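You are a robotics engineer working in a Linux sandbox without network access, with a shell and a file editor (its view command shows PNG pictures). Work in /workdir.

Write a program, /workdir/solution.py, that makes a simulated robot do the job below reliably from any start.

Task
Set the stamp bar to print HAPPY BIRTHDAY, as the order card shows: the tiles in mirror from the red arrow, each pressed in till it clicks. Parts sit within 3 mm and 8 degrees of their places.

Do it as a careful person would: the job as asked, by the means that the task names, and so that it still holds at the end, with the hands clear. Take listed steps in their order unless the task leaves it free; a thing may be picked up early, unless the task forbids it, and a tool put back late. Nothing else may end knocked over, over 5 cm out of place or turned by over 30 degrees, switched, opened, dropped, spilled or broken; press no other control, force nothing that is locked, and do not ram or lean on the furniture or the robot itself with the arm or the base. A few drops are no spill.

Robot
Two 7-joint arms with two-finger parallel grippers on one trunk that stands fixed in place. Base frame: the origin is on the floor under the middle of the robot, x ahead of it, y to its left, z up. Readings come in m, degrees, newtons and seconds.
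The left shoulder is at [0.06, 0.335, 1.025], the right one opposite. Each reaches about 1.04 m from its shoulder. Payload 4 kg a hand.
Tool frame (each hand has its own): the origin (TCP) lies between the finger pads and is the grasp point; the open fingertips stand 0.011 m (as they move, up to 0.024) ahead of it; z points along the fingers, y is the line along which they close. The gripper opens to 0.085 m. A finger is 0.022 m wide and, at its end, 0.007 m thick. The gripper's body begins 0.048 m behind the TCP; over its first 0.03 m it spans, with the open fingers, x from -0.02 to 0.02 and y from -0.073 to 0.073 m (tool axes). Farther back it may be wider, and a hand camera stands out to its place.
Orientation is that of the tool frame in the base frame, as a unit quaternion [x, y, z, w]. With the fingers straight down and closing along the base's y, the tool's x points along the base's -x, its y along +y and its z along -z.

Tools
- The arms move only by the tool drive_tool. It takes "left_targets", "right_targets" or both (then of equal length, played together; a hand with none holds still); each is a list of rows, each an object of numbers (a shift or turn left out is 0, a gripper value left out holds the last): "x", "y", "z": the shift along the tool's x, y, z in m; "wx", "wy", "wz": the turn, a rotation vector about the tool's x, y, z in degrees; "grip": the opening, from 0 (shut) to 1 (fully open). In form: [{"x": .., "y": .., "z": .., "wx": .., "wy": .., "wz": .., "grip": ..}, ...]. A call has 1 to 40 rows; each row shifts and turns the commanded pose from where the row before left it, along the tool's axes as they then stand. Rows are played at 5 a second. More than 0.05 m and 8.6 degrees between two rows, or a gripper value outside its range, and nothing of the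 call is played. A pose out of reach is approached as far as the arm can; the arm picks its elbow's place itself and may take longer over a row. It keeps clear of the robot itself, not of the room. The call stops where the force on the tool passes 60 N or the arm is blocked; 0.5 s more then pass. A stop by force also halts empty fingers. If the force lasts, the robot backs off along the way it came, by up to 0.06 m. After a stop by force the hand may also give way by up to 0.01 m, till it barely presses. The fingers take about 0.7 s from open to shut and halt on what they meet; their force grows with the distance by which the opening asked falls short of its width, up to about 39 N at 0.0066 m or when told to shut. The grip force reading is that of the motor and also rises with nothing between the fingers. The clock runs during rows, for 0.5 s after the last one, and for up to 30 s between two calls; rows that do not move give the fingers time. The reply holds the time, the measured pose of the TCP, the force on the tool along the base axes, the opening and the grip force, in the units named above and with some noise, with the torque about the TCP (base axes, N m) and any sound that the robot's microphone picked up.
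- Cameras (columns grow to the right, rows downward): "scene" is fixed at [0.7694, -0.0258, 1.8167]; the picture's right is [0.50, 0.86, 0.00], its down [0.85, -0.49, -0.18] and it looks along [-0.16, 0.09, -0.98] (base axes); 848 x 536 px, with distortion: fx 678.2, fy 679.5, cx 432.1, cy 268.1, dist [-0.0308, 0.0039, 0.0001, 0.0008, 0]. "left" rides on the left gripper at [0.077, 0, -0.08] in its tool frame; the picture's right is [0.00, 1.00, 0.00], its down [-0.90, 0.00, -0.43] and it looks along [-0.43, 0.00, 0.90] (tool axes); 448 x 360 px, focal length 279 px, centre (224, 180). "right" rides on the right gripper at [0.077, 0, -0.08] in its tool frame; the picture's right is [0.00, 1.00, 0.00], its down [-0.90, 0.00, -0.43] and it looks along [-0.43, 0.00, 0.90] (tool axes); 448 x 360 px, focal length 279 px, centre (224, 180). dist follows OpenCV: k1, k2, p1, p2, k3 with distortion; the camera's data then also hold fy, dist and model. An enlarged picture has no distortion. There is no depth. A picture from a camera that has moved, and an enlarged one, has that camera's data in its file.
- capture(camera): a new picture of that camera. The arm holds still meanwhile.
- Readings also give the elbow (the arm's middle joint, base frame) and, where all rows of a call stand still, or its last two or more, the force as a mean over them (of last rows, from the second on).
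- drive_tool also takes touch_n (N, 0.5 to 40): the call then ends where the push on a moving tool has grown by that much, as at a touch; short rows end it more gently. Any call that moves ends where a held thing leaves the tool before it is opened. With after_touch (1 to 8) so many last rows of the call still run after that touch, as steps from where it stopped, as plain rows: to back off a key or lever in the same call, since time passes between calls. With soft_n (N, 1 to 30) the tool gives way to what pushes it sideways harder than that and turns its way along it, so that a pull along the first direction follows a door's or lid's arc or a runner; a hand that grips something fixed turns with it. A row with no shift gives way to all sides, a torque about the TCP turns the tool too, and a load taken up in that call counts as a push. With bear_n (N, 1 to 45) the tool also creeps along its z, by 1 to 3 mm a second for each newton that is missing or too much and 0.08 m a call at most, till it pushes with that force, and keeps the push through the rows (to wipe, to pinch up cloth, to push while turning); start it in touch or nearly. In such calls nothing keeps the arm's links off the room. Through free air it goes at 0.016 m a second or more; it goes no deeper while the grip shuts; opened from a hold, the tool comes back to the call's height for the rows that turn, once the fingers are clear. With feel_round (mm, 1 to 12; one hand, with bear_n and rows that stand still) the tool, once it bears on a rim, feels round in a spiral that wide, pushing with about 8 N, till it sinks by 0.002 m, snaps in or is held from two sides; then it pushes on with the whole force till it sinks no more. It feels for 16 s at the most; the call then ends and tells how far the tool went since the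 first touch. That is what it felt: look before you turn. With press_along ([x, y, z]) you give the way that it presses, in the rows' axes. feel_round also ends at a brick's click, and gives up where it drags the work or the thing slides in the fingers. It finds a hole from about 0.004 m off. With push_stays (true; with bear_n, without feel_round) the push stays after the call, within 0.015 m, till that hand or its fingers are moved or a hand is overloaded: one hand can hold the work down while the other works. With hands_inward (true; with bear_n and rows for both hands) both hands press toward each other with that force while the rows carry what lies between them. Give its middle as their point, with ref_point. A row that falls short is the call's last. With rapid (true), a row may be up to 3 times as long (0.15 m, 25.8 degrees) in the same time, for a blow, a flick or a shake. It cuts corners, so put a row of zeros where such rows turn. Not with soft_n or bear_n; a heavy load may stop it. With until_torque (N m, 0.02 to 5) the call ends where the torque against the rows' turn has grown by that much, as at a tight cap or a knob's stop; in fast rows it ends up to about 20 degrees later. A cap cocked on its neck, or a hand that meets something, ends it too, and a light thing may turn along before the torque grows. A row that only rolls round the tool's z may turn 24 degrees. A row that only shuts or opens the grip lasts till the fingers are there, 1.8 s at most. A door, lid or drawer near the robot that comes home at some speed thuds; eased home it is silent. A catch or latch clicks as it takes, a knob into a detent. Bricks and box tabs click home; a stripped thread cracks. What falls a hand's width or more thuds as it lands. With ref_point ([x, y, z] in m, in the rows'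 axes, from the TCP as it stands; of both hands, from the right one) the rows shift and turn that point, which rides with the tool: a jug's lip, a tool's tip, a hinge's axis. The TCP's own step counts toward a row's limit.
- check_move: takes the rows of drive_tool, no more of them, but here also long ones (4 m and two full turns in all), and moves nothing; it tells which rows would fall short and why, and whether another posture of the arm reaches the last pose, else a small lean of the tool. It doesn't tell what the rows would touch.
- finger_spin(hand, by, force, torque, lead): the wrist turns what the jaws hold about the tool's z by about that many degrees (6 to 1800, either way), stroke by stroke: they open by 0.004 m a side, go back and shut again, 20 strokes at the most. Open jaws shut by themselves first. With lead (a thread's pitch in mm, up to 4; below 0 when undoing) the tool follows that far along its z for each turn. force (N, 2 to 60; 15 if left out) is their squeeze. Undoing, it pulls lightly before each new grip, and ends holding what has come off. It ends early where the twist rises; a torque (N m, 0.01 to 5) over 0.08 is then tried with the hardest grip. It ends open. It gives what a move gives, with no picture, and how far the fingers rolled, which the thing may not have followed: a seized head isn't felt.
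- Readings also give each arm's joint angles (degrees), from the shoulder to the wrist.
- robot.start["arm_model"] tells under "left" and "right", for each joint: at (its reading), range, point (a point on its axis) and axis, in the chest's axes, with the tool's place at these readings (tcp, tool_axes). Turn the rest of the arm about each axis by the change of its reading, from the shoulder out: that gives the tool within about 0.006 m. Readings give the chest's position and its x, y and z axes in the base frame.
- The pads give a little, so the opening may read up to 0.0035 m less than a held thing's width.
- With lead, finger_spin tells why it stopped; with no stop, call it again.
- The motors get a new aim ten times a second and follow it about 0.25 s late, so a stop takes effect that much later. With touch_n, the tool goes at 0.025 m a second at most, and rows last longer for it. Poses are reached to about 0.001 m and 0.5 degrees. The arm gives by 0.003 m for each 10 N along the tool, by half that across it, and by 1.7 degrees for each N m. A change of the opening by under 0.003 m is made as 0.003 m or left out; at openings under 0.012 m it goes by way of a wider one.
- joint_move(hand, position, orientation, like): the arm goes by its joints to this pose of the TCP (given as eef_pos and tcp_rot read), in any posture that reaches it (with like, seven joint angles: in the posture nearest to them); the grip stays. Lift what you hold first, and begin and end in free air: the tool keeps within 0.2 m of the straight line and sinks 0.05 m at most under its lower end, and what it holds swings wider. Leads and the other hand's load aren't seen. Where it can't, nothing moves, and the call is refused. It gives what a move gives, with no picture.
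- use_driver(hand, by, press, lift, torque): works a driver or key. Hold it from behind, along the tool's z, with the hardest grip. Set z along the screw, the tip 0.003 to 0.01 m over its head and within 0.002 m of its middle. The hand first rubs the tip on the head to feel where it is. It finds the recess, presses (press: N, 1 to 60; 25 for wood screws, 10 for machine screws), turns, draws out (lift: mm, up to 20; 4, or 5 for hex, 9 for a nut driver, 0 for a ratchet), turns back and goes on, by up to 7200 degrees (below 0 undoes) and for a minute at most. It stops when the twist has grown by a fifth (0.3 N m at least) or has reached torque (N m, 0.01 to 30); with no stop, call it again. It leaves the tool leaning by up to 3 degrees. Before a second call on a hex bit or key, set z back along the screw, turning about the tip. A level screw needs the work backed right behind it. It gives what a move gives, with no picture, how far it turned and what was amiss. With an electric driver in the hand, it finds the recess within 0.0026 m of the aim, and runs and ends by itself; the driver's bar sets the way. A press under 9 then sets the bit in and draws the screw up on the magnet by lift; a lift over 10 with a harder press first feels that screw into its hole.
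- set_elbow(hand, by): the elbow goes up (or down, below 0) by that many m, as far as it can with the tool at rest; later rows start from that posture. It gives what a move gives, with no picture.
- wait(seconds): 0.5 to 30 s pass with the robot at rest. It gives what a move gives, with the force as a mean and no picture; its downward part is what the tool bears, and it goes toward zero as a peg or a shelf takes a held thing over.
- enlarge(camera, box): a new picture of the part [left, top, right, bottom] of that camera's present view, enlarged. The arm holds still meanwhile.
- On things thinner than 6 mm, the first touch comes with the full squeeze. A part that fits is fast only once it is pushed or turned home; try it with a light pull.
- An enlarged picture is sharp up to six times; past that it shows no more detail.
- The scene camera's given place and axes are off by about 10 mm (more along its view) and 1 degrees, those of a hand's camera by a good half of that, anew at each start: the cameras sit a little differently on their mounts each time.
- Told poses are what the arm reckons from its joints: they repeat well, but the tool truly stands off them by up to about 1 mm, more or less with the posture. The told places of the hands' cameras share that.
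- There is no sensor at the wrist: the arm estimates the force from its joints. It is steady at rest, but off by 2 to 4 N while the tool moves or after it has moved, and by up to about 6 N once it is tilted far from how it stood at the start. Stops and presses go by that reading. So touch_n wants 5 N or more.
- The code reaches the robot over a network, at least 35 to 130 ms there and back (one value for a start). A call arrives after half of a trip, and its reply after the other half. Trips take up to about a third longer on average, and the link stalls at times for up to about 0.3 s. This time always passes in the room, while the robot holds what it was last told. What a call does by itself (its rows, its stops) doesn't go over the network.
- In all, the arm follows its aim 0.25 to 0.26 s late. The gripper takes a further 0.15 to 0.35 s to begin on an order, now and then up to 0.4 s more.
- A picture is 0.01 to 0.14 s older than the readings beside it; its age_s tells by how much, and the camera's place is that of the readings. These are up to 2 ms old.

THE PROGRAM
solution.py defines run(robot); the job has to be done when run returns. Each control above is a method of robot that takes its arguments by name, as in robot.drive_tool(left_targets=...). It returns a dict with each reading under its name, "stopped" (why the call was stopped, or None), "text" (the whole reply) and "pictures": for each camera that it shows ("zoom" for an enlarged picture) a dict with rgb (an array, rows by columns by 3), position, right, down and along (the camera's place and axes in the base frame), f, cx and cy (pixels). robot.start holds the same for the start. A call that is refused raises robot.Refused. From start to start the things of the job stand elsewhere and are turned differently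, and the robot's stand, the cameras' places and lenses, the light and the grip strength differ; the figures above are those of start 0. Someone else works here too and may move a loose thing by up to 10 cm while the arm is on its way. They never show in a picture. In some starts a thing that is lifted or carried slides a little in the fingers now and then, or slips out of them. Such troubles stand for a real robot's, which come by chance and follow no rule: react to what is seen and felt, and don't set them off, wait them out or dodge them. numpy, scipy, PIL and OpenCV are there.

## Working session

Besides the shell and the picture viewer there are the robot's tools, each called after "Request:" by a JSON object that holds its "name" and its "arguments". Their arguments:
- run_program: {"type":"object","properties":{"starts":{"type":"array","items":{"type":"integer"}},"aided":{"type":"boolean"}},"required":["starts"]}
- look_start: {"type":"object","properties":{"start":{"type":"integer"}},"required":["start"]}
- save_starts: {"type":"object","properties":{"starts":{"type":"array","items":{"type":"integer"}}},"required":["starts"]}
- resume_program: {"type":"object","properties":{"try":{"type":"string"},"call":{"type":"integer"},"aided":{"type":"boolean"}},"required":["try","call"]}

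Start 0 reads:
t: 0.0
left_eef_pos: [0.5194, 0.1594, 1.0323]
left_tcp_rot: [-0.001, 1.0, 0.0, 0.0]
left_wrist_force: [0.0, 0.0, 0.0]
left_moment: [0.0, 0.0, 0.0]
left_grip_width: 0.0851
left_grip_force: 0.1
left_joint angles: [-2.9, 31.0, -40.3, 74.7, 19.6, 81.2, 143.8]
left_elbow: [0.272, 0.3481, 1.3878]
right_eef_pos: [0.4881, -0.2393, 1.0039]
right_tcp_rot: [0.0, 1.0, 0.0, 0.0]
right_wrist_force: [0.0, 0.0, 0.0]
right_moment: [0.0, 0.0, 0.0]
right_grip_width: 0.0851
right_grip_force: 0.0
right_joint angles: [-25.2, 30.9, -59.0, 88.9, 27.1, 75.6, 142.9]
right_elbow: [0.248, -0.428, 1.3891]
chest position: [-0.0, 0.0001, 1.0248]
chest axes: [[1.0, 0.0004, 0.0], [-0.0004, 1.0, 0.0], [0.0, 0.0, 1.0]]
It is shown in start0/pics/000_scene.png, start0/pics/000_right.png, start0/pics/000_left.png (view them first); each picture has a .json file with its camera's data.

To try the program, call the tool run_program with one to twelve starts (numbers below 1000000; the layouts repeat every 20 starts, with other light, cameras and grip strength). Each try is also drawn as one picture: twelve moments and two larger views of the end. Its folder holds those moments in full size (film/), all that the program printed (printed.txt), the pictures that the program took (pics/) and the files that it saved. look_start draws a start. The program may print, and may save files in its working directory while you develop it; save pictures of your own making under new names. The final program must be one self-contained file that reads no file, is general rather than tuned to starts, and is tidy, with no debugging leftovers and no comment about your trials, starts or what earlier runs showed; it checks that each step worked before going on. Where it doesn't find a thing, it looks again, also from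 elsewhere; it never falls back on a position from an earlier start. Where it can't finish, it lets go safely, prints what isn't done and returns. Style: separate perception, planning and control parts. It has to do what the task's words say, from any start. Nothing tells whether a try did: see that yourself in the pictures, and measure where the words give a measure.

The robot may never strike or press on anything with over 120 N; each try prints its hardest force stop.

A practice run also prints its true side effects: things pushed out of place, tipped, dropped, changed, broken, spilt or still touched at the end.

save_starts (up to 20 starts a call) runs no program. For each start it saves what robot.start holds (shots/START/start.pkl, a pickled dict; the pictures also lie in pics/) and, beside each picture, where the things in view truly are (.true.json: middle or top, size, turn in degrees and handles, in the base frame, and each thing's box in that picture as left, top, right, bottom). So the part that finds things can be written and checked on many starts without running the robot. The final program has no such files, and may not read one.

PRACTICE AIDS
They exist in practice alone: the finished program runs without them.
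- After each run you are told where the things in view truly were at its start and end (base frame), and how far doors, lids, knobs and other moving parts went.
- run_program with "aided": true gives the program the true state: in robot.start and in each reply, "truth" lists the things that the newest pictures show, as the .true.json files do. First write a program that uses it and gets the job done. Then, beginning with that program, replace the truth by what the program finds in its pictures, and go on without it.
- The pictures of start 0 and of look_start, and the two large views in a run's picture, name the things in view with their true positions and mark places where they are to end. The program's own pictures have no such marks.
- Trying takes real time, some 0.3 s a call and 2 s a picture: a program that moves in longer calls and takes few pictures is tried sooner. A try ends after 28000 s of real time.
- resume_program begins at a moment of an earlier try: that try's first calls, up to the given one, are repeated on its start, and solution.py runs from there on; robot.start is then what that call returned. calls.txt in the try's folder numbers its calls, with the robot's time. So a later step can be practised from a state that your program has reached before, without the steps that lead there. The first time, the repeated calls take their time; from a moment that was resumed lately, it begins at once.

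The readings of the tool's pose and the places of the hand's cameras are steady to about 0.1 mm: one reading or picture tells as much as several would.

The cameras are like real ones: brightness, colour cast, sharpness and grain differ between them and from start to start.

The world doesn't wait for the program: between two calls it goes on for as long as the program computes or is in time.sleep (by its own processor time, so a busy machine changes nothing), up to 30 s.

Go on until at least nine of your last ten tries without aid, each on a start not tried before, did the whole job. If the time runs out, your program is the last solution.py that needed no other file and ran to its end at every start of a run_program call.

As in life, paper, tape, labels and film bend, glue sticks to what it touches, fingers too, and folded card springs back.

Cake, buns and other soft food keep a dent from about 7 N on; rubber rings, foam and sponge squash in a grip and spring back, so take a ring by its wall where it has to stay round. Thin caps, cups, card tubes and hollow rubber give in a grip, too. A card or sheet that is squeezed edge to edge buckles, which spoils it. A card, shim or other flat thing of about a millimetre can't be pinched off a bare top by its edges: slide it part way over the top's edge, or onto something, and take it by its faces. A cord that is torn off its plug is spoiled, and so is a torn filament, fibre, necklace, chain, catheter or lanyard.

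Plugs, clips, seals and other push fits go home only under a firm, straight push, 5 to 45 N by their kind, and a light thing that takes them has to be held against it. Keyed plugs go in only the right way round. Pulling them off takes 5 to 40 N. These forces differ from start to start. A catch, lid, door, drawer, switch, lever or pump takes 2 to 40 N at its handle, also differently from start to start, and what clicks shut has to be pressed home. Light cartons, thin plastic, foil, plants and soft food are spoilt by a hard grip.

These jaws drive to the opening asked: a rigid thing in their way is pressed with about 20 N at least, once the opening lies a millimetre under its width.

```bash
cd /workdir; ls -laR . | head -50; cat start0/pics/*.json; nproc; free -g; python3 -V
```

```text
.:
total 16
drwxr-xr-x  4 agent agent 4096 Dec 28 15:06 .
drwxr-xr-x 22 root  root  4096 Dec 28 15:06 ..
drwxr-xr-x  2 agent agent 4096 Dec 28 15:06 pics
drwxr-xr-x  3 agent agent 4096 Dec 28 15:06 start0

./pics:
total 8
drwxr-xr-x 2 agent agent 4096 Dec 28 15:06 .
drwxr-xr-x 4 agent agent 4096 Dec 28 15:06 ..

./start0:
total 12
drwxr-xr-x 3 agent agent 4096 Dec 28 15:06 .
drwxr-xr-x 4 agent agent 4096 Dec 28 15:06 ..
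drwxr-xr-x 2 agent agent 4096 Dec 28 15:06 pics

./start0/pics:
total 1064
drwxr-xr-x 2 agent agent   4096 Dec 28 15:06 .
drwxr-xr-x 3 agent agent   4096 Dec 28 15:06 ..
-rw-r--r-- 1 agent agent    193 Jan  1  1970 000_left.json
-rw-r--r-- 1 agent agent 233083 Jan  1  1970 000_left.png
-rw-r--r-- 1 agent agent    194 Jan  1  1970 000_right.json
-rw-r--r-- 1 agent agent 240397 Jan  1  1970 000_right.png
-rw-r--r-- 1 agent agent    273 Jan  1  1970 000_scene.json
-rw-r--r-- 1 agent agent 590059 Jan  1  1970 000_scene.png
{"position": [0.4429, 0.1592, 1.1121], "right": [-0.0004, 1.0, -0.0002], "down": [0.9022, 0.0005, 0.4313], "along": [0.4313, -0.0, -0.9022], "f": 279.3, "cx": 224.0, "cy": 180.0, "age_s": 0.04}{"position": [0.4118, -0.239, 1.0846], "right": [0.0007, 1.0, -0.0007], "down": [0.902, -0.0003, 0.4316], "along": [0.4316, -0.0009, -0.902], "f": 279.3, "cx": 224.0, "cy": 180.0, "age_s": 0.05}{"position": [0.7694, -0.0258, 1.8167], "right": [0.5031, 0.8642, 0.0], "down": [0.85, -0.4948, -0.1805], "along": [-0.156, 0.0908, -0.9836], "f": 678.2, "cx": 432.1, "cy": 268.1, "fy": 679.5, "dist": [-0.0308, 0.0039, 0.0001, 0.0008, 0], "model": "radial", "age_s": 0.032}2
               total        used        free      shared  buff/cache   available
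Mem:               3           0           3           0           0           3
Swap:              0           0           0
Python 3.13.15
```

View /workdir/start0/pics/000_scene.png

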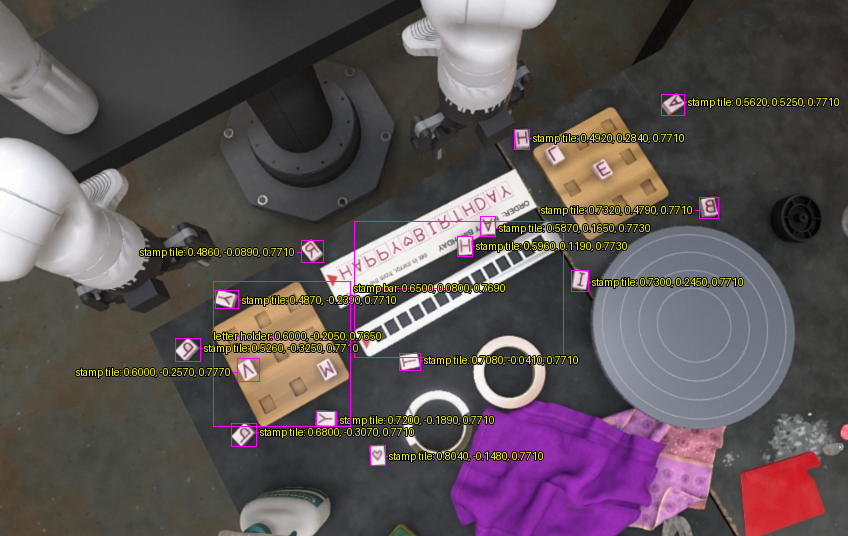

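View /workdir/start0/pics/000_right.png

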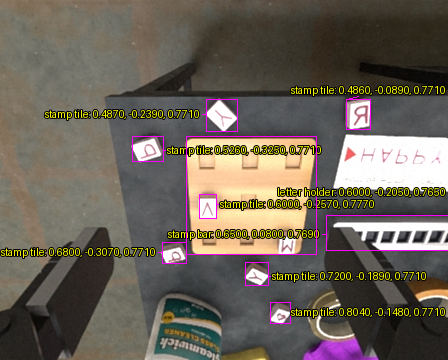

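View /workdir/start0/pics/000_left.png

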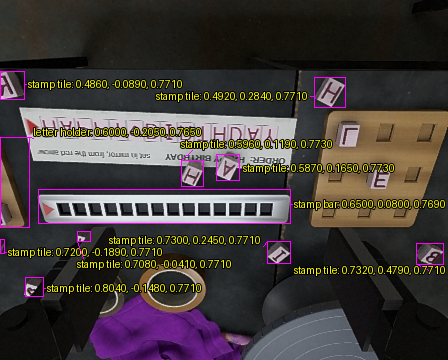

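Request:
{"name": "save_starts", "arguments": {"starts": [0,1,2,3,4,5,6,7,8,9,10,11,12,13,14,15,16,17,18,19]}}

```text
shots/0: start.pkl, pics/000_scene.true.json, pics/000_right.true.json, pics/000_left.true.json
shots/1: start.pkl, pics/000_scene.true.json, pics/000_right.true.json, pics/000_left.true.json
shots/2: start.pkl, pics/000_scene.true.json, pics/000_right.true.json, pics/000_left.true.json
shots/3: start.pkl, pics/000_scene.true.json, pics/000_right.true.json, pics/000_left.true.json
shots/4: start.pkl, pics/000_scene.true.json, pics/000_right.true.json, pics/000_left.true.json
shots/5: start.pkl, pics/000_scene.true.json, pics/000_right.true.json, pics/000_left.true.json
shots/6: start.pkl, pics/000_scene.true.json, pics/000_right.true.json, pics/000_left.true.json
shots/7: start.pkl, pics/000_scene.true.json, pics/000_right.true.json, pics/000_left.true.json
shots/8: start.pkl, pics/000_scene.true.json, pics/000_right.true.json, pics/000_left.true.json
shots/9: start.pkl, pics/000_scene.true.json, pics/000_right.true.json, pics/000_left.true.json
shots/10: start.pkl, pics/000_scene.true.json, pics/000_right.true.json, pics/000_left.true.json
shots/11: start.pkl, pics/000_scene.true.json, pics/000_right.true.json, pics/000_left.true.json
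shots/12: start.pkl, pics/000_scene.true.json, pics/000_right.true.json, pics/000_left.true.json
shots/13: start.pkl, pics/000_scene.true.json, pics/000_right.true.json, pics/000_left.true.json
shots/14: start.pkl, pics/000_scene.true.json, pics/000_right.true.json, pics/000_left.true.json
shots/15: start.pkl, pics/000_scene.true.json, pics/000_right.true.json, pics/000_left.true.json
shots/16: start.pkl, pics/000_scene.true.json, pics/000_right.true.json, pics/000_left.true.json
shots/17: start.pkl, pics/000_scene.true.json, pics/000_right.true.json, pics/000_left.true.json
shots/18: start.pkl, pics/000_scene.true.json, pics/000_right.true.json, pics/000_left.true.json
shots/19: start.pkl, pics/000_scene.true.json, pics/000_right.true.json, pics/000_left.true.json
```

```bash
cd /workdir; ls -R shots | head -40; cat shots/0/pics/*scene*.true.json
```

```text
shots:
0
1
10
11
12
13
14
15
16
17
18
19
2
3
4
5
6
7
8
9

shots/0:
pics
start.pkl

shots/0/pics:
000_left.json
000_left.png
000_left.true.json
000_right.json
000_right.png
000_right.true.json
000_scene.json
000_scene.png
000_scene.true.json

shots/1:
pics
start.pkl
{"time_s": 0.0, "things": [{"name": "stamp bar", "centre": [0.65, 0.08, 0.769], "size": [0.345, 0.046, 0.019], "yaw": -90.0, "tilt": 0, "foot_top_z": [0.76, 0.779], "box": [354, 221, 563, 357]}, {"name": "stamp tile", "centre": [0.596, 0.119, 0.773], "size": [0.02, 0.027, 0.022], "yaw": 65.0, "tilt": 9, "foot_top_z": [0.759, 0.786], "box": [457, 236, 472, 256]}, {"name": "stamp tile", "centre": [0.562, 0.525, 0.771], "size": [0.02, 0.027, 0.022], "yaw": -175.0, "tilt": 0, "foot_top_z": [0.76, 0.782], "box": [661, 94, 684, 115]}, {"name": "stamp tile", "centre": [0.68, -0.307, 0.771], "size": [0.02, 0.027, 0.022], "yaw": 17.0, "tilt": 0, "foot_top_z": [0.76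, 0.782], "box": [231, 423, 256, 446]}, {"name": "stamp tile", "centre": [0.526, -0.325, 0.771], "size": [0.02, 0.027, 0.022], "yaw": 17.0, "tilt": 0, "foot_top_z": [0.76, 0.782], "box": [175, 338, 200, 361]}, {"name": "stamp tile", "centre": [0.72, -0.189, 0.771], "size": [0.02, 0.027, 0.022], "yaw": 149.0, "tilt": 0, "foot_top_z": [0.76, 0.782], "box": [316, 411, 336, 426]}, {"name": "stamp tile", "centre": [0.804, -0.148, 0.771], "size": [0.02, 0.027, 0.022], "yaw": 66.0, "tilt": 0, "foot_top_z": [0.76, 0.782], "box": [370, 445, 385, 465]}, {"name": "stamp tile", "centre": [0.732, 0.479, 0.771], "size": [0.02, 0.027, 0.022], "yaw": 69.0, "tilt": 0, "foot_top_z": [0.76, 0.782], "box": [699, 197, 718, 218]}, {"name": "stamp tile", "centre": [0.73, 0.245, 0.771], "size": [0.02, 0.027, 0.022], "yaw": -132.0, "tilt": 0, "foot_top_z": [0.76, 0.782], "box": [571, 270, 588, 291]}, {"name": "stamp tile", "centre": [0.486, -0.089, 0.771], "size": [0.02, 0.027, 0.022], "yaw": 100.0, "tilt": 0, "foot_top_z": [0.76, 0.782], "box": [301, 240, 323, 262]}, {"name": "stamp tile", "centre": [0.708, -0.041, 0.771], "size": [0.02, 0.027, 0.022], "yaw": 162.0, "tilt": 0, "foot_top_z": [0.76, 0.782], "box": [399, 353, 420, 370]}, {"name": "stamp tile", "centre": [0.492, 0.284, 0.771], "size": [0.02, 0.027, 0.022], "yaw": -114.0, "tilt": 0, "foot_top_z": [0.76, 0.782], "box": [514, 129, 529, 149]}, {"name": "stamp tile", "centre": [0.587, 0.165, 0.773], "size": [0.02, 0.027, 0.022], "yaw": -115.0, "tilt": 0, "foot_top_z": [0.762, 0.784], "box": [480, 216, 495, 236]}, {"name": "stamp tile", "centre": [0.487, -0.239, 0.771], "size": [0.02, 0.027, 0.022], "yaw": -45.0, "tilt": 0, "foot_top_z": [0.76, 0.782], "box": [215, 290, 238, 308]}, {"name": "stamp tile", "centre": [0.6, -0.257, 0.777], "size":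 [0.02, 0.027, 0.022], "yaw": -90.0, "tilt": 0, "foot_top_z": [0.766, 0.788], "box": [237, 358, 259, 381]}, {"name": "letter holder", "centre": [0.6, -0.205, 0.765], "size": [0.152, 0.17, 0.011], "yaw": -90.0, "tilt": 0, "foot_top_z": [0.76, 0.771], "box": [213, 281, 350, 426]}]}
```

```bash
cd /workdir; mkdir -p dev; python3 -c "
import pickle,cv2,numpy as np
d=pickle.load(open('shots/0/start.pkl','rb'))
for k,v in d.items():
    if k!='pictures': print(k,':',v)
print({k:{a:(b if a!='rgb' else b.shape) for a,b in v.items()} for k,v in d['pictures'].items()})
for g in range(5):
    ims=[cv2.imread(f'shots/{4*g+i}/pics/000_scene.png') for i in range(4)]
    cv2.imwrite(f'dev/scenes{g}.png',np.vstack([np.hstack(ims[:2]),np.hstack(ims[2:])]))
"; pip list 2>/dev/null; fc-list | head; which gcc g++ cc
```

```text
stopped : None
text : t: 0.0
left_eef_pos: [0.5194, 0.1594, 1.0323]
left_tcp_rot: [-0.001, 1.0, 0.0, 0.0]
left_wrist_force: [0.0, 0.0, 0.0]
left_moment: [0.0, 0.0, 0.0]
left_grip_width: 0.0851
left_grip_force: 0.1
left_joint angles: [-2.9, 31.0, -40.3, 74.7, 19.6, 81.2, 143.8]
left_elbow: [0.272, 0.3481, 1.3878]
right_eef_pos: [0.4881, -0.2393, 1.0039]
right_tcp_rot: [0.0, 1.0, 0.0, 0.0]
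right_wrist_force: [0.0, 0.0, 0.0]
right_moment: [0.0, 0.0, 0.0]
right_grip_width: 0.0851
right_grip_force: 0.0
right_joint angles: [-25.2, 30.9, -59.0, 88.9, 27.1, 75.6, 142.9]
right_elbow: [0.248, -0.428, 1.3891]
chest position: [-0.0, 0.0001, 1.0248]
chest axes: [[1.0, 0.0004, 0.0], [-0.0004, 1.0, 0.0], [0.0, 0.0, 1.0]]
t : 0.0
left_eef_pos : [0.5194, 0.1594, 1.0323]
left_tcp_rot : [-0.001, 1.0, 0.0, 0.0]
left_wrist_force : [0.0, 0.0, 0.0]
left_moment : [0.0, 0.0, 0.0]
left_grip_width : 0.0851
left_grip_force : 0.1
left_joint angles : [-2.9, 31.0, -40.3, 74.7, 19.6, 81.2, 143.8]
left_elbow : [0.272, 0.3481, 1.3878]
right_eef_pos : [0.4881, -0.2393, 1.0039]
right_tcp_rot : [0.0, 1.0, 0.0, 0.0]
right_wrist_force : [0.0, 0.0, 0.0]
right_moment : [0.0, 0.0, 0.0]
right_grip_width : 0.0851
right_grip_force : 0.0
right_joint angles : [-25.2, 30.9, -59.0, 88.9, 27.1, 75.6, 142.9]
right_elbow : [0.248, -0.428, 1.3891]
chest position : [-0.0, 0.0001, 1.0248]
chest axes : [[1.0, 0.0004, 0.0], [-0.0004, 1.0, 0.0], [0.0, 0.0, 1.0]]
arm_model : {'left': {'at': [-2.95, 30.97, -40.26, 74.7, 19.65, 81.24, 143.8], 'range': [[-175.0, 175.0], [-126.0, 126.0], [-175.0, 175.0], [2.0, 145.0], [-175.0, 175.0], [-117.0, 117.0], [-175.0, 175.0]], 'point': [[0.06, 0.33, -0.1284], [0.0597, 0.3354, 0.0], [0.1675, 0.3473, 0.1804], [0.2724, 0.3478, 0.3629], [0.4354, 0.2213, 0.3332], [0.5198, 0.1594, 0.317], [0.5197, 0.1592, 0.1496]], 'axis': [[0.0, 0.0, -1.0], [-0.0514, 0.9987, 0.0], [0.514, 0.0265, 0.8574], [0.5141, 0.7906, -0.3326], [0.798, -0.5831, -0.1526], [0.5899, 0.8074, -0.0003], [-0.0005, 0.0, -1.0]], 'slides': [False, False, False, False, False, False, False], 'tcp': [0.5196, 0.1592, 0.0075], 'tool_axes': [[-1.0, -0.0008, 0.0005], [-0.0008, 1.0, 0.0], [-0.0005, 0.0, -1.0]]}, 'right': {'at':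 [-25.22, 30.91, -59.01, 88.9, 27.09, 75.63, 142.95], 'range': [[-175.0, 175.0], [-126.0, 126.0], [-175.0, 175.0], [2.0, 145.0], [-175.0, 175.0], [-117.0, 117.0], [-175.0, 175.0]], 'point': [[0.06, -0.33, -0.1284], [0.0577, -0.3349, 0.0], [0.1528, -0.3867, 0.1805], [0.2477, -0.4278, 0.3638], [0.4061, -0.3013, 0.3149], [0.488, -0.2394, 0.2886], [0.488, -0.2394, 0.1212]], 'axis': [[0.0, 0.0, 1.0], [0.4261, 0.9047, 0.0], [-0.4648, 0.2189, -0.858], [-0.4459, 0.7792, 0.4404], [-0.7737, -0.583, 0.248], [-0.602, 0.7985, -0.0009], [-0.0006, 0.0006, 1.0]], 'slides': [False, False, False, False, False, False, False], 'tcp': [0.488, -0.2395, -0.0209], 'tool_axes': [[-1.0, 0.0008, -0.0006], [0.0008, 1.0, -0.0006], [0.0006, -0.0006, -1.0]]}}
{'scene': {'position': array([ 0.7694, -0.0258,  1.8167]), 'right': array([0.5031, 0.8642, 0.    ]), 'down': array([ 0.85  , -0.4948, -0.1805]), 'along': array([-0.156 ,  0.0908, -0.9836]), 'f': 678.2, 'cx': 432.1, 'cy': 268.1, 'fy': 679.5, 'dist': array([-0.0308,  0.0039,  0.0001,  0.0008,  0.    ]), 'model': 'radial', 'age_s': 0.032, 'rgb': (536, 848, 3)}, 'right': {'position': array([ 0.4118, -0.239 ,  1.0846]), 'right': array([ 7.e-04,  1.e+00, -7.e-04]), 'down': array([ 9.020e-01, -3.000e-04,  4.316e-01]), 'along': array([ 4.316e-01, -9.000e-04, -9.020e-01]), 'f': 279.3, 'cx': 224.0, 'cy': 180.0, 'age_s': 0.05, 'rgb': (360, 448, 3)}, 'left': {'position': array([0.4429, 0.1592, 1.1121]), 'right': array([-4.e-04,  1.e+00, -2.e-04]), 'down': array([9.022e-01, 5.000e-04, 4.313e-01]), 'along': array([ 0.4313, -0.    , -0.9022]), 'f': 279.3, 'cx': 224.0, 'cy': 180.0, 'age_s': 0.04, 'rgb': (360, 448, 3)}}bash: fc-list: command not found
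which: no gcc in (/usr/local/sbin:/usr/local/bin:/usr/sbin:/usr/bin:/sbin:/bin)
which: no g++ in (/usr/local/sbin:/usr/local/bin:/usr/sbin:/usr/bin:/sbin:/bin)
which: no cc in (/usr/local/sbin:/usr/local/bin:/usr/sbin:/usr/bin:/sbin:/bin)
```

View /workdir/dev/scenes0.png

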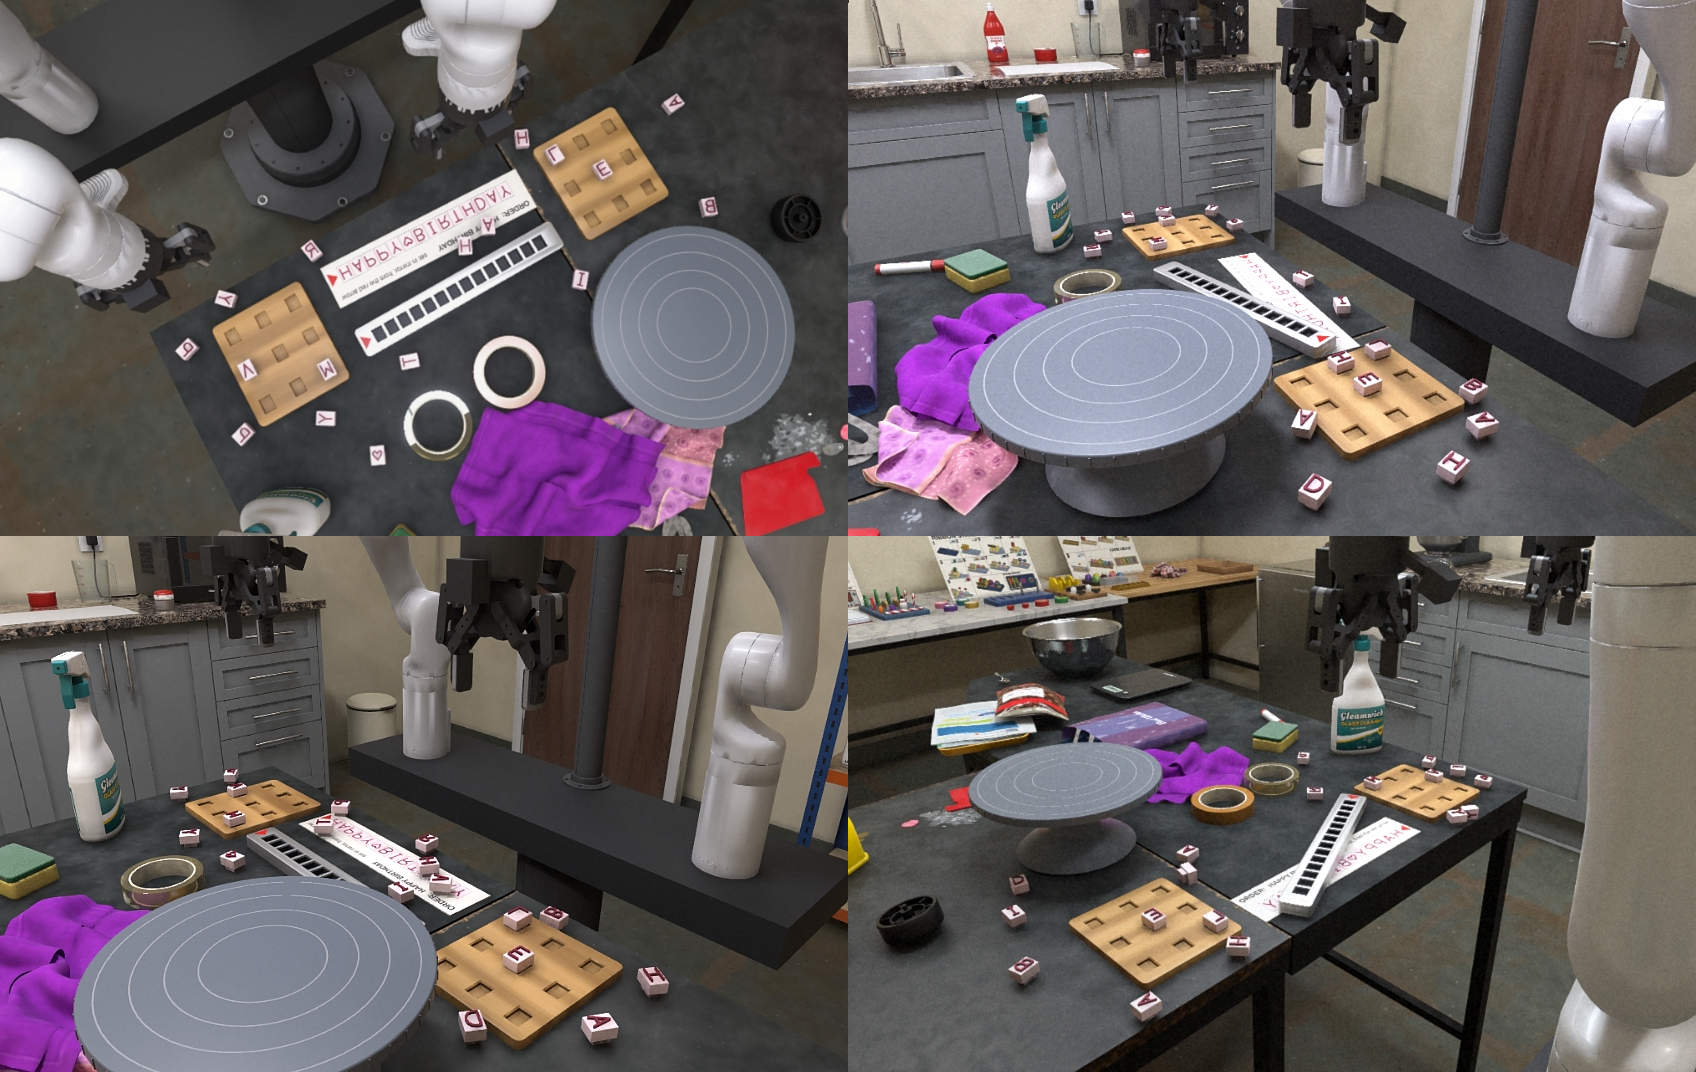

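View /workdir/dev/scenes1.png

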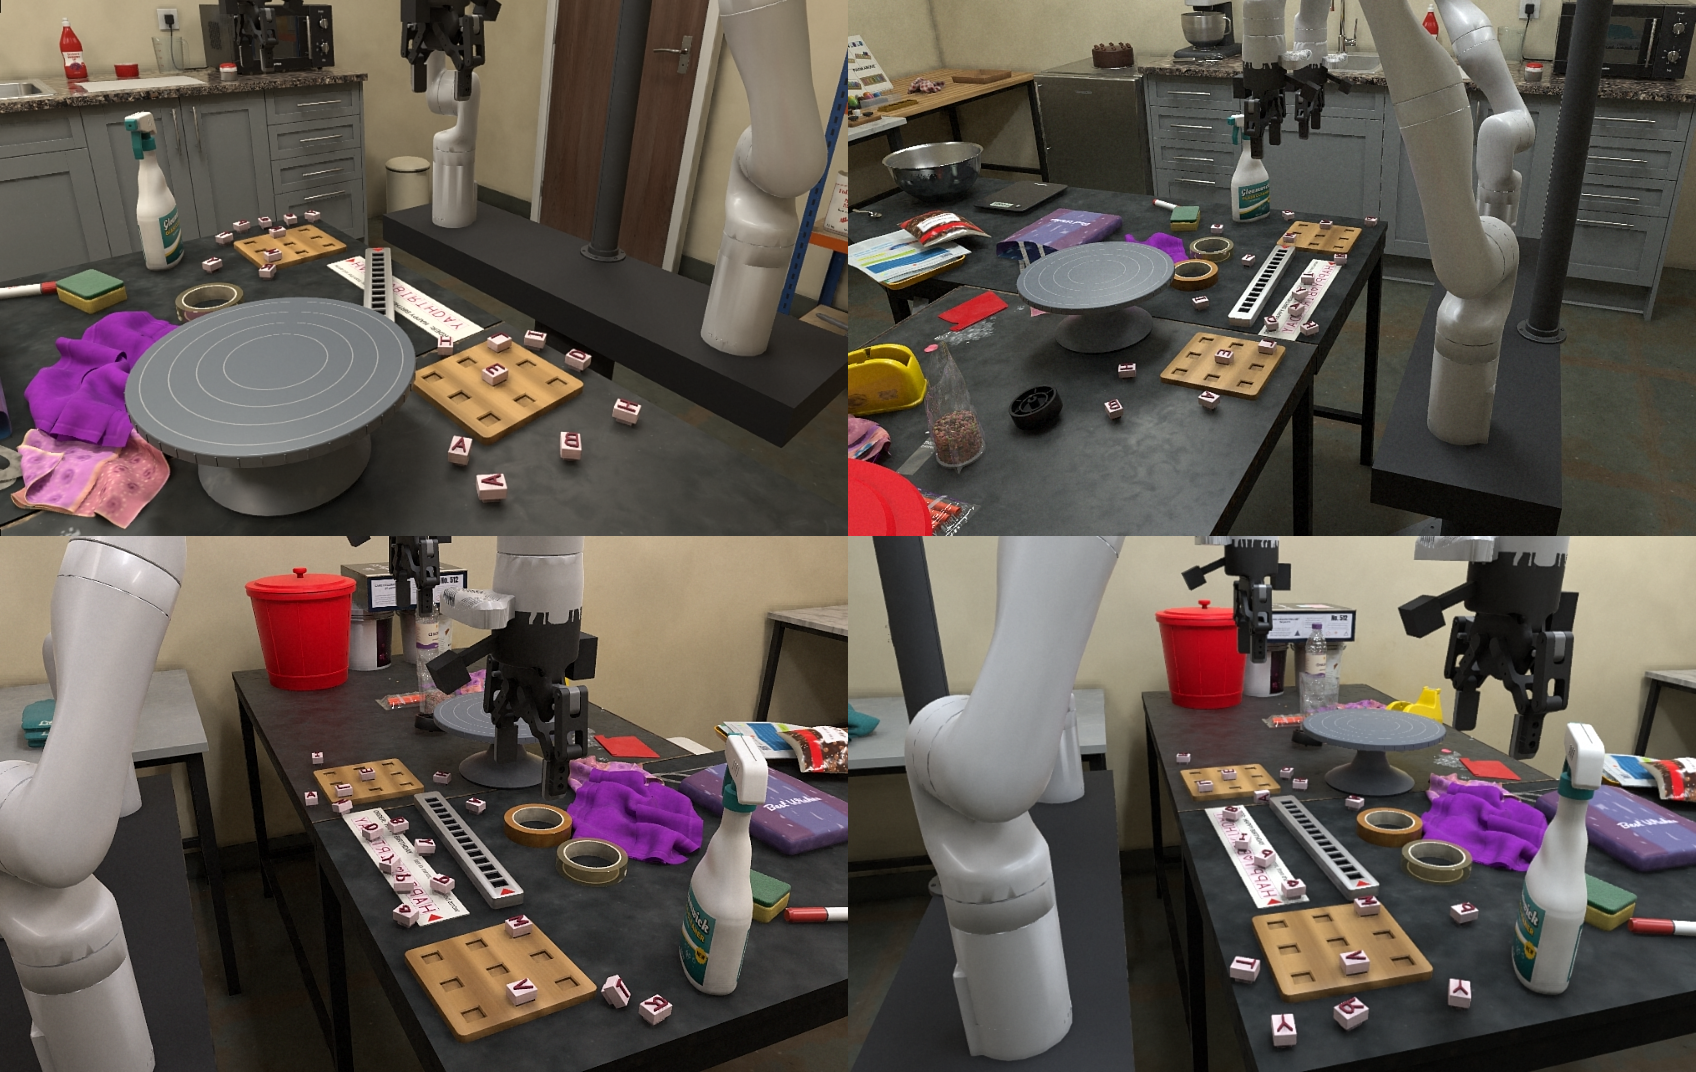

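View /workdir/dev/scenes2.png

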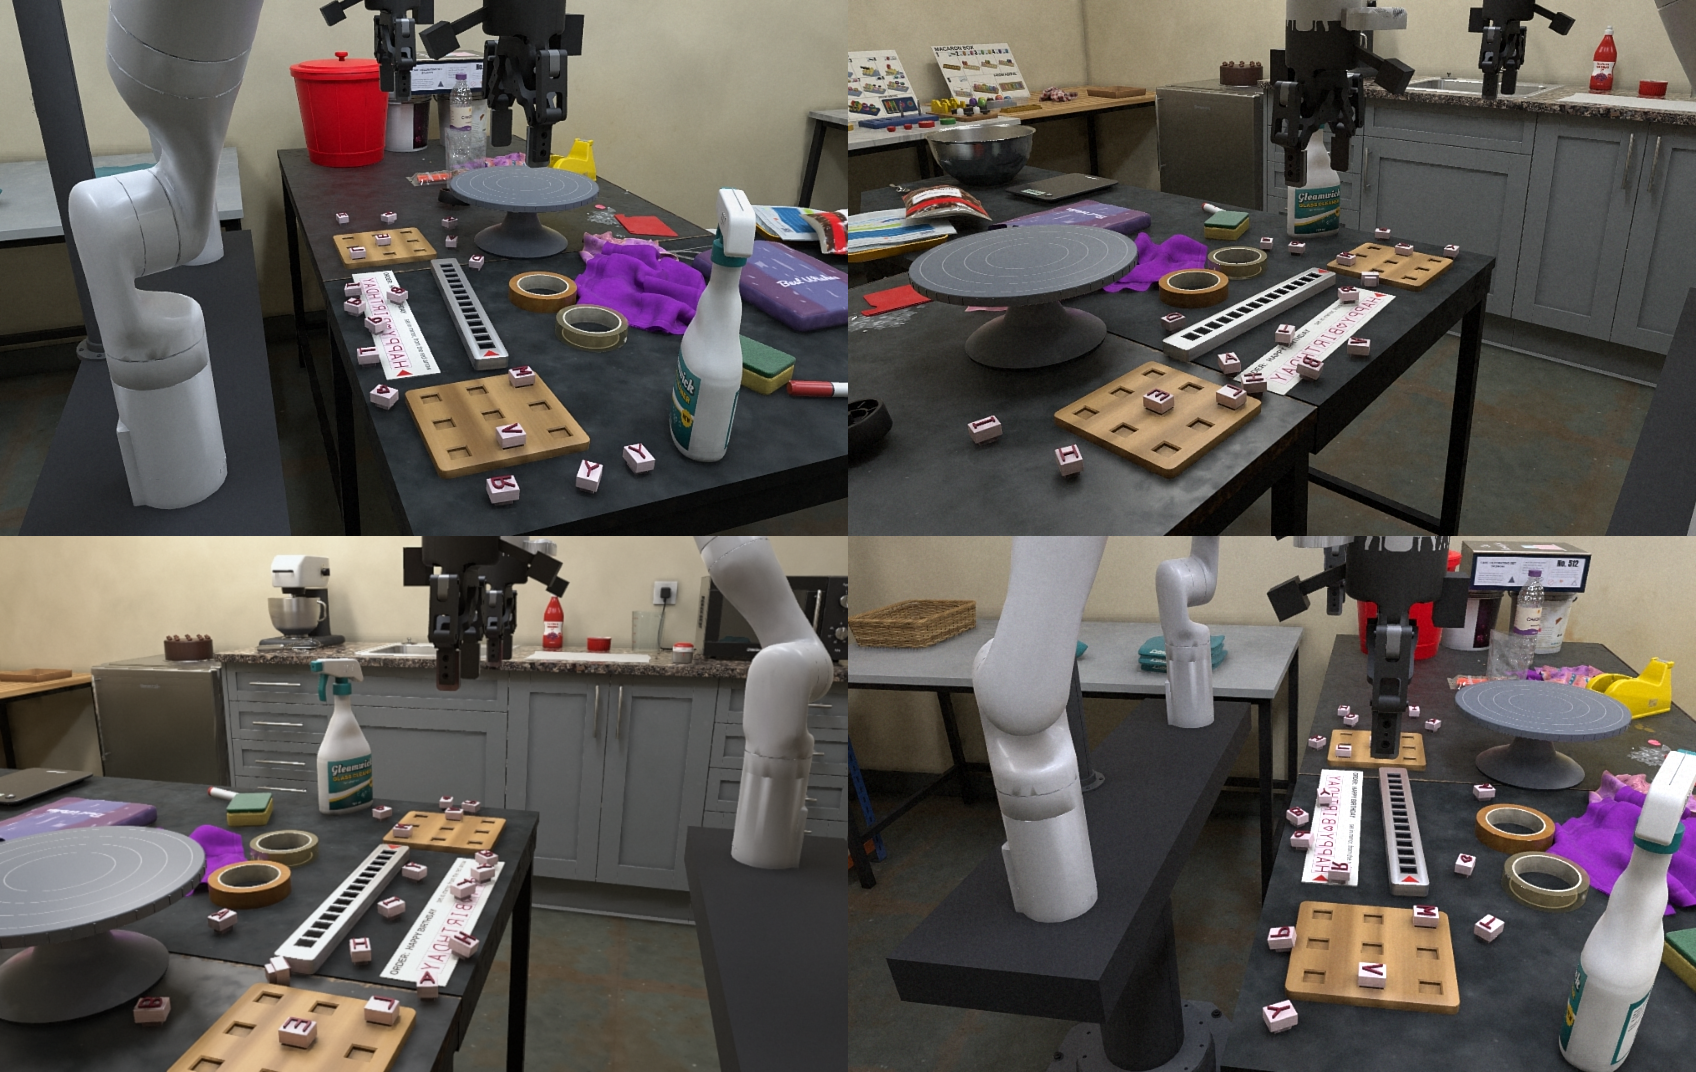

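```bash
cd /workdir
python3 -c "
import json,numpy as np,pickle
for s in range(20):
    T={}
    for c in ['scene','left','right']:
        for t in json.load(open(f'shots/{s}/pics/000_{c}.true.json'))['things']:
            T[(t['name'],tuple(t['centre']))]=t
    tl=np.array([t['centre']+[t['tilt']] for t in T.values() if t['name']=='stamp tile'])
    d=pickle.load(open(f'shots/{s}/start.pkl','rb'))
    print(s,[(t['name'][:9],t['centre'],t['yaw'],t['tilt']) for t in T.values() if t['name']!='stamp tile'],len(tl),tl.min(0),tl.max(0),d['pictures']['scene']['position'],d['chest position'])
"; python3 -c "import cv2,scipy,numpy,PIL;print(cv2.__version__,scipy.__version__,numpy.__version__,PIL.__version__)"; find / -name "*.ttf" 2>/dev/null | head
```

```text
0 [('stamp bar', [0.65, 0.08, 0.769], -90.0, 0), ('letter ho', [0.6, -0.205, 0.765], -90.0, 0)] 14 [ 0.486 -0.325  0.771  0.   ] [0.804 0.525 0.777 9.   ] [ 0.7694 -0.0258  1.8167] [-0.0, 0.0001, 1.0248]
4.12.0 1.16.1 2.3.5 12.3.0
  File "<string>", line 10, in <module>
    print(s,[(t['name'][:9],t['centre'],t['yaw'],t['tilt']) for t in T.values() if t['name']!='stamp tile'],len(tl),tl.min(0),tl.max(0),d['pictures']['scene']['position'],d['chest position'])
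                                        ~^^^^^^^
KeyError: 'yaw'
```

```bash
cd /workdir; python3 -c "
import json,numpy as np,pickle
for s in range(20):
    T={}
    for c in ['scene','left','right']:
        for t in json.load(open(f'shots/{s}/pics/000_{c}.true.json'))['things']:
            T[(t['name'],tuple(t.get('centre',t.get('top'))))]=t
    tl=np.array([t['centre']+[t.get('tilt',-1)] for t in T.values() if t['name']=='stamp tile'])
    d=pickle.load(open(f'shots/{s}/start.pkl','rb'))
    print(s,[(t['name'][:12],t.get('centre'),t.get('yaw'),t.get('tilt')) for t in T.values() if t['name']!='stamp tile'],len(tl),tl.min(0)[:3],tl.max(0)[:3],[int(x) for x in tl[:,3] if x!=0],d['pictures']['scene']['position'])
"; cat shots/1/pics/000_scene.true.json
```

```text
0 [('stamp bar', [0.65, 0.08, 0.769], -90.0, 0), ('letter holde', [0.6, -0.205, 0.765], -90.0, 0)] 14 [ 0.486 -0.325  0.771] [0.804 0.525 0.777] [9] [ 0.7694 -0.0258  1.8167]
1 [('stamp bar', [0.535, 0.05, 0.771], 106.0, 1), ('spray bottle', [0.728, -0.308, 0.985], None, None)] 14 [ 0.388 -0.375  0.771] [0.664 0.46  0.777] [11] [0.9018 0.7739 1.2028]
2 [('stamp bar', [0.55, 0.03, 0.769], -90.0, 0), ('spray bottle', [0.728, -0.308, 0.985], None, None)] 14 [ 0.384 -0.391  0.771] [0.631 0.429 0.773] [] [0.9601 0.6854 1.2013]
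3 [('stamp bar', [0.574, 0.063, 0.771], -64.0, 0)] 15 [ 0.483 -0.321  0.77 ] [0.834 0.526 0.777] [90, 90] [-0.0239  0.7762  1.2938]
4 [('stamp bar', [0.434, -0.07, 0.771], -123.0, 1), ('spray bottle', [0.678, -0.408, 0.985], None, None)] 14 [ 0.333 -0.501  0.771] [0.606 0.357 0.771] [] [0.908  0.6536 1.203 ]
5 [('stamp bar', [0.49, 0.012, 0.769], -86.0, 0), ('spray bottle', [0.678, -0.308, 0.985], None, None)] 14 [ 0.345 -0.375  0.771] [0.699 0.494 0.773] [] [0.0049 1.2323 1.4211]
6 [('stamp bar', [0.563, -0.072, 0.769], -93.0, 0), ('spray bottle', [0.728, -0.408, 0.985], None, None)] 14 [ 0.384 -0.487  0.771] [0.634 0.345 0.773] [52, 13, 9] [ 0.1856 -0.9176  1.2733]
7 [('stamp bar', [0.464, -0.036, 0.769], -87.0, 0), ('spray bottle', [0.628, -0.358, 0.985], None, None)] 14 [ 0.286 -0.43   0.77 ] [0.579 0.415 0.773] [90] [ 0.1704 -0.8736  1.1832]
8 [('stamp bar', [0.46, -0.078, 0.769], -97.0, 0), ('spray bottle', [0.628, -0.408, 0.985], None, None)] 14 [ 0.29  -0.482  0.771] [0.556 0.384 0.773] [8] [ 0.1564 -0.9466  1.2085]
9 [('stamp bar', [0.67, 0.083, 0.769], -93.0, 0)] 15 [ 0.491 -0.337  0.77 ] [0.827 0.501 0.777] [10, 90] [0.1398 0.8397 1.1751]
10 [('stamp bar', [0.6, 0.03, 0.769], -90.0, 0)] 15 [ 0.437 -0.386  0.77 ] [0.722 0.318 0.777] [12, 90] [0.2949 0.8041 1.1438]
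11 [('stamp bar', [0.485, -0.118, 0.769], -87.0, 0)] 15 [ 0.338 -0.518  0.771] [0.618 0.359 0.777] [13, 10] [ 0.4355 -0.9715  1.2228]
12 [('stamp bar', [0.674, -0.037, 0.769], -94.0, 0)] 15 [ 0.486 -0.441  0.771] [0.818 0.408 0.777] [9, 12, 8] [0.5471 0.8244 1.3117]
13 [('stamp bar', [0.621, 0.089, 0.769], -92.0, 0), ('letter holde', [0.55, -0.205, 0.765], -90.0, 0)] 14 [ 0.453 -0.32   0.77 ] [0.723 0.503 0.773] [6, 90, 12] [ 0.413  -0.7684  1.3049]
14 [('stamp bar', [0.622, -0.038, 0.769], -92.0, 0), ('order card', [0.501, -0.003, 0.761], -99.0, 0)] 14 [ 0.435 -0.444  0.77 ] [0.752 0.4   0.773] [90] [0.0278 1.0889 1.3103]
15 [('stamp bar', [0.509, 0.079, 0.769], -88.0, 0), ('order card', [0.407, 0.074, 0.761], -88.0, 0)] 14 [ 0.353 -0.342  0.771] [0.684 0.52  0.773] [9] [ 0.3129 -0.8407  1.1826]
16 [('stamp bar', [0.485, 0.046, 0.769], -86.0, 0), ('spray bottle', [0.678, -0.308, 0.985], None, None)] 14 [ 0.34  -0.373  0.771] [0.575 0.493 0.777] [11] [ 0.6044 -0.8356  1.185 ]
17 [('stamp bar', [0.51, -0.023, 0.769], -90.0, 0), ('spray bottle', [0.678, -0.358, 0.985], None, None)] 14 [ 0.352 -0.446  0.77 ] [0.621 0.413 0.773] [11, 13, 90, 18] [1.0391 0.5405 1.2754]
18 [('stamp bar', [0.618, 0.04, 0.769], -92.0, 0), ('spray bottle', [0.778, -0.308, 0.985], None, None)] 14 [ 0.452 -0.374  0.771] [0.74  0.464 0.773] [] [0.6485 0.8585 1.3058]
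19 [('stamp bar', [0.581, 0.025, 0.769], -91.0, 0)] 15 [ 0.451 -0.385  0.771] [0.713 0.448 0.777] [8, 9] [ 0.3937 -0.1752  1.8362]
{"time_s": 0.0, "things": [{"name": "stamp bar", "centre": [0.535, 0.05, 0.771], "size": [0.345, 0.046, 0.019], "yaw": 106.0, "tilt": 1, "foot_top_z": [0.76, 0.781], "box": [305, 261, 488, 358]}, {"name": "stamp tile", "centre": [0.5, 0.263, 0.777], "size": [0.02, 0.027, 0.022], "yaw": -90.0, "tilt": 0, "foot_top_z": [0.766, 0.788], "box": [479, 351, 507, 374]}, {"name": "stamp tile", "centre": [0.434, 0.429, 0.771], "size": [0.02, 0.027, 0.022], "yaw": -98.0, "tilt": 0, "foot_top_z": [0.76, 0.782], "box": [617, 412, 651, 440]}, {"name": "stamp tile", "centre": [0.556, -0.374, 0.771], "size": [0.02, 0.027, 0.022], "yaw": 172.0, "tilt": 0, "foot_top_z": [0.76, 0.782], "box": [274, 211, 287, 226]}, {"name": "stamp tile", "centre": [0.481, -0.375, 0.771], "size": [0.02, 0.027, 0.022], "yaw": -131.0, "tilt": 0, "foot_top_z": [0.76, 0.782], "box": [308, 206, 323, 217]}, {"name": "stamp tile", "centre": [0.392, -0.333, 0.771], "size": [0.02, 0.027, 0.022], "yaw": 135.0, "tilt": 0, "foot_top_z": [0.76, 0.782], "box": [357, 204, 370, 218]}, {"name": "stamp tile", "centre": [0.388, -0.236, 0.771], "size": [0.02, 0.027, 0.022], "yaw": -82.0, "tilt": 0, "foot_top_z": [0.76, 0.782], "box": [379, 219, 395, 233]}, {"name": "stamp tile", "centre": [0.397, 0.382, 0.771], "size": [0.02, 0.027, 0.022], "yaw": -82.0, "tilt": 0, "foot_top_z": [0.76, 0.782], "box": [611, 378, 640, 406]}, {"name": "stamp tile", "centre": [0.405, 0.135, 0.771], "size": [0.02, 0.027, 0.022], "yaw": 156.0, "tilt": 0, "foot_top_z": [0.76, 0.782], "box": [485, 297, 502, 316]}, {"name": "stamp tile", "centre": [0.664, -0.243, 0.771], "size": [0.02, 0.027, 0.022], "yaw": 81.0, "tilt": 0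, "foot_top_z": [0.76, 0.782], "box": [235, 245, 254, 260]}, {"name": "stamp tile", "centre": [0.404, 0.032, 0.771], "size": [0.02, 0.027, 0.022], "yaw": -166.0, "tilt": 0, "foot_top_z": [0.76, 0.782], "box": [445, 270, 466, 289]}, {"name": "stamp tile", "centre": [0.509, 0.46, 0.771], "size": [0.02, 0.027, 0.022], "yaw": -76.0, "tilt": 0, "foot_top_z": [0.76, 0.782], "box": [588, 451, 622, 485]}, {"name": "stamp tile", "centre": [0.642, 0.417, 0.771], "size": [0.02, 0.027, 0.022], "yaw": -65.0, "tilt": 0, "foot_top_z": [0.76, 0.782], "box": [451, 474, 484, 511]}, {"name": "stamp tile", "centre": [0.598, 0.333, 0.773], "size": [0.02, 0.027, 0.022], "yaw": -53.0, "tilt": 11, "foot_top_z": [0.759, 0.787], "box": [443, 409, 471, 440]}, {"name": "stamp tile", "centre": [0.627, -0.304, 0.771], "size": [0.02, 0.027, 0.022], "yaw": -91.0, "tilt": 0, "foot_top_z": [0.76, 0.782], "box": [246, 230, 264, 245]}, {"name": "spray bottle trigger", "centre": [0.728, -0.308, 0.985], "handles": [[0.732, -0.302, 0.98]], "moves": "turns", "axis": [-0.87, 0.5, 0.0], "pivot": [0.726, -0.312, 1.008], "now": -0.0, "shut_open": [0.0, 20.0], "box": [174, 113, 186, 142]}]}
```

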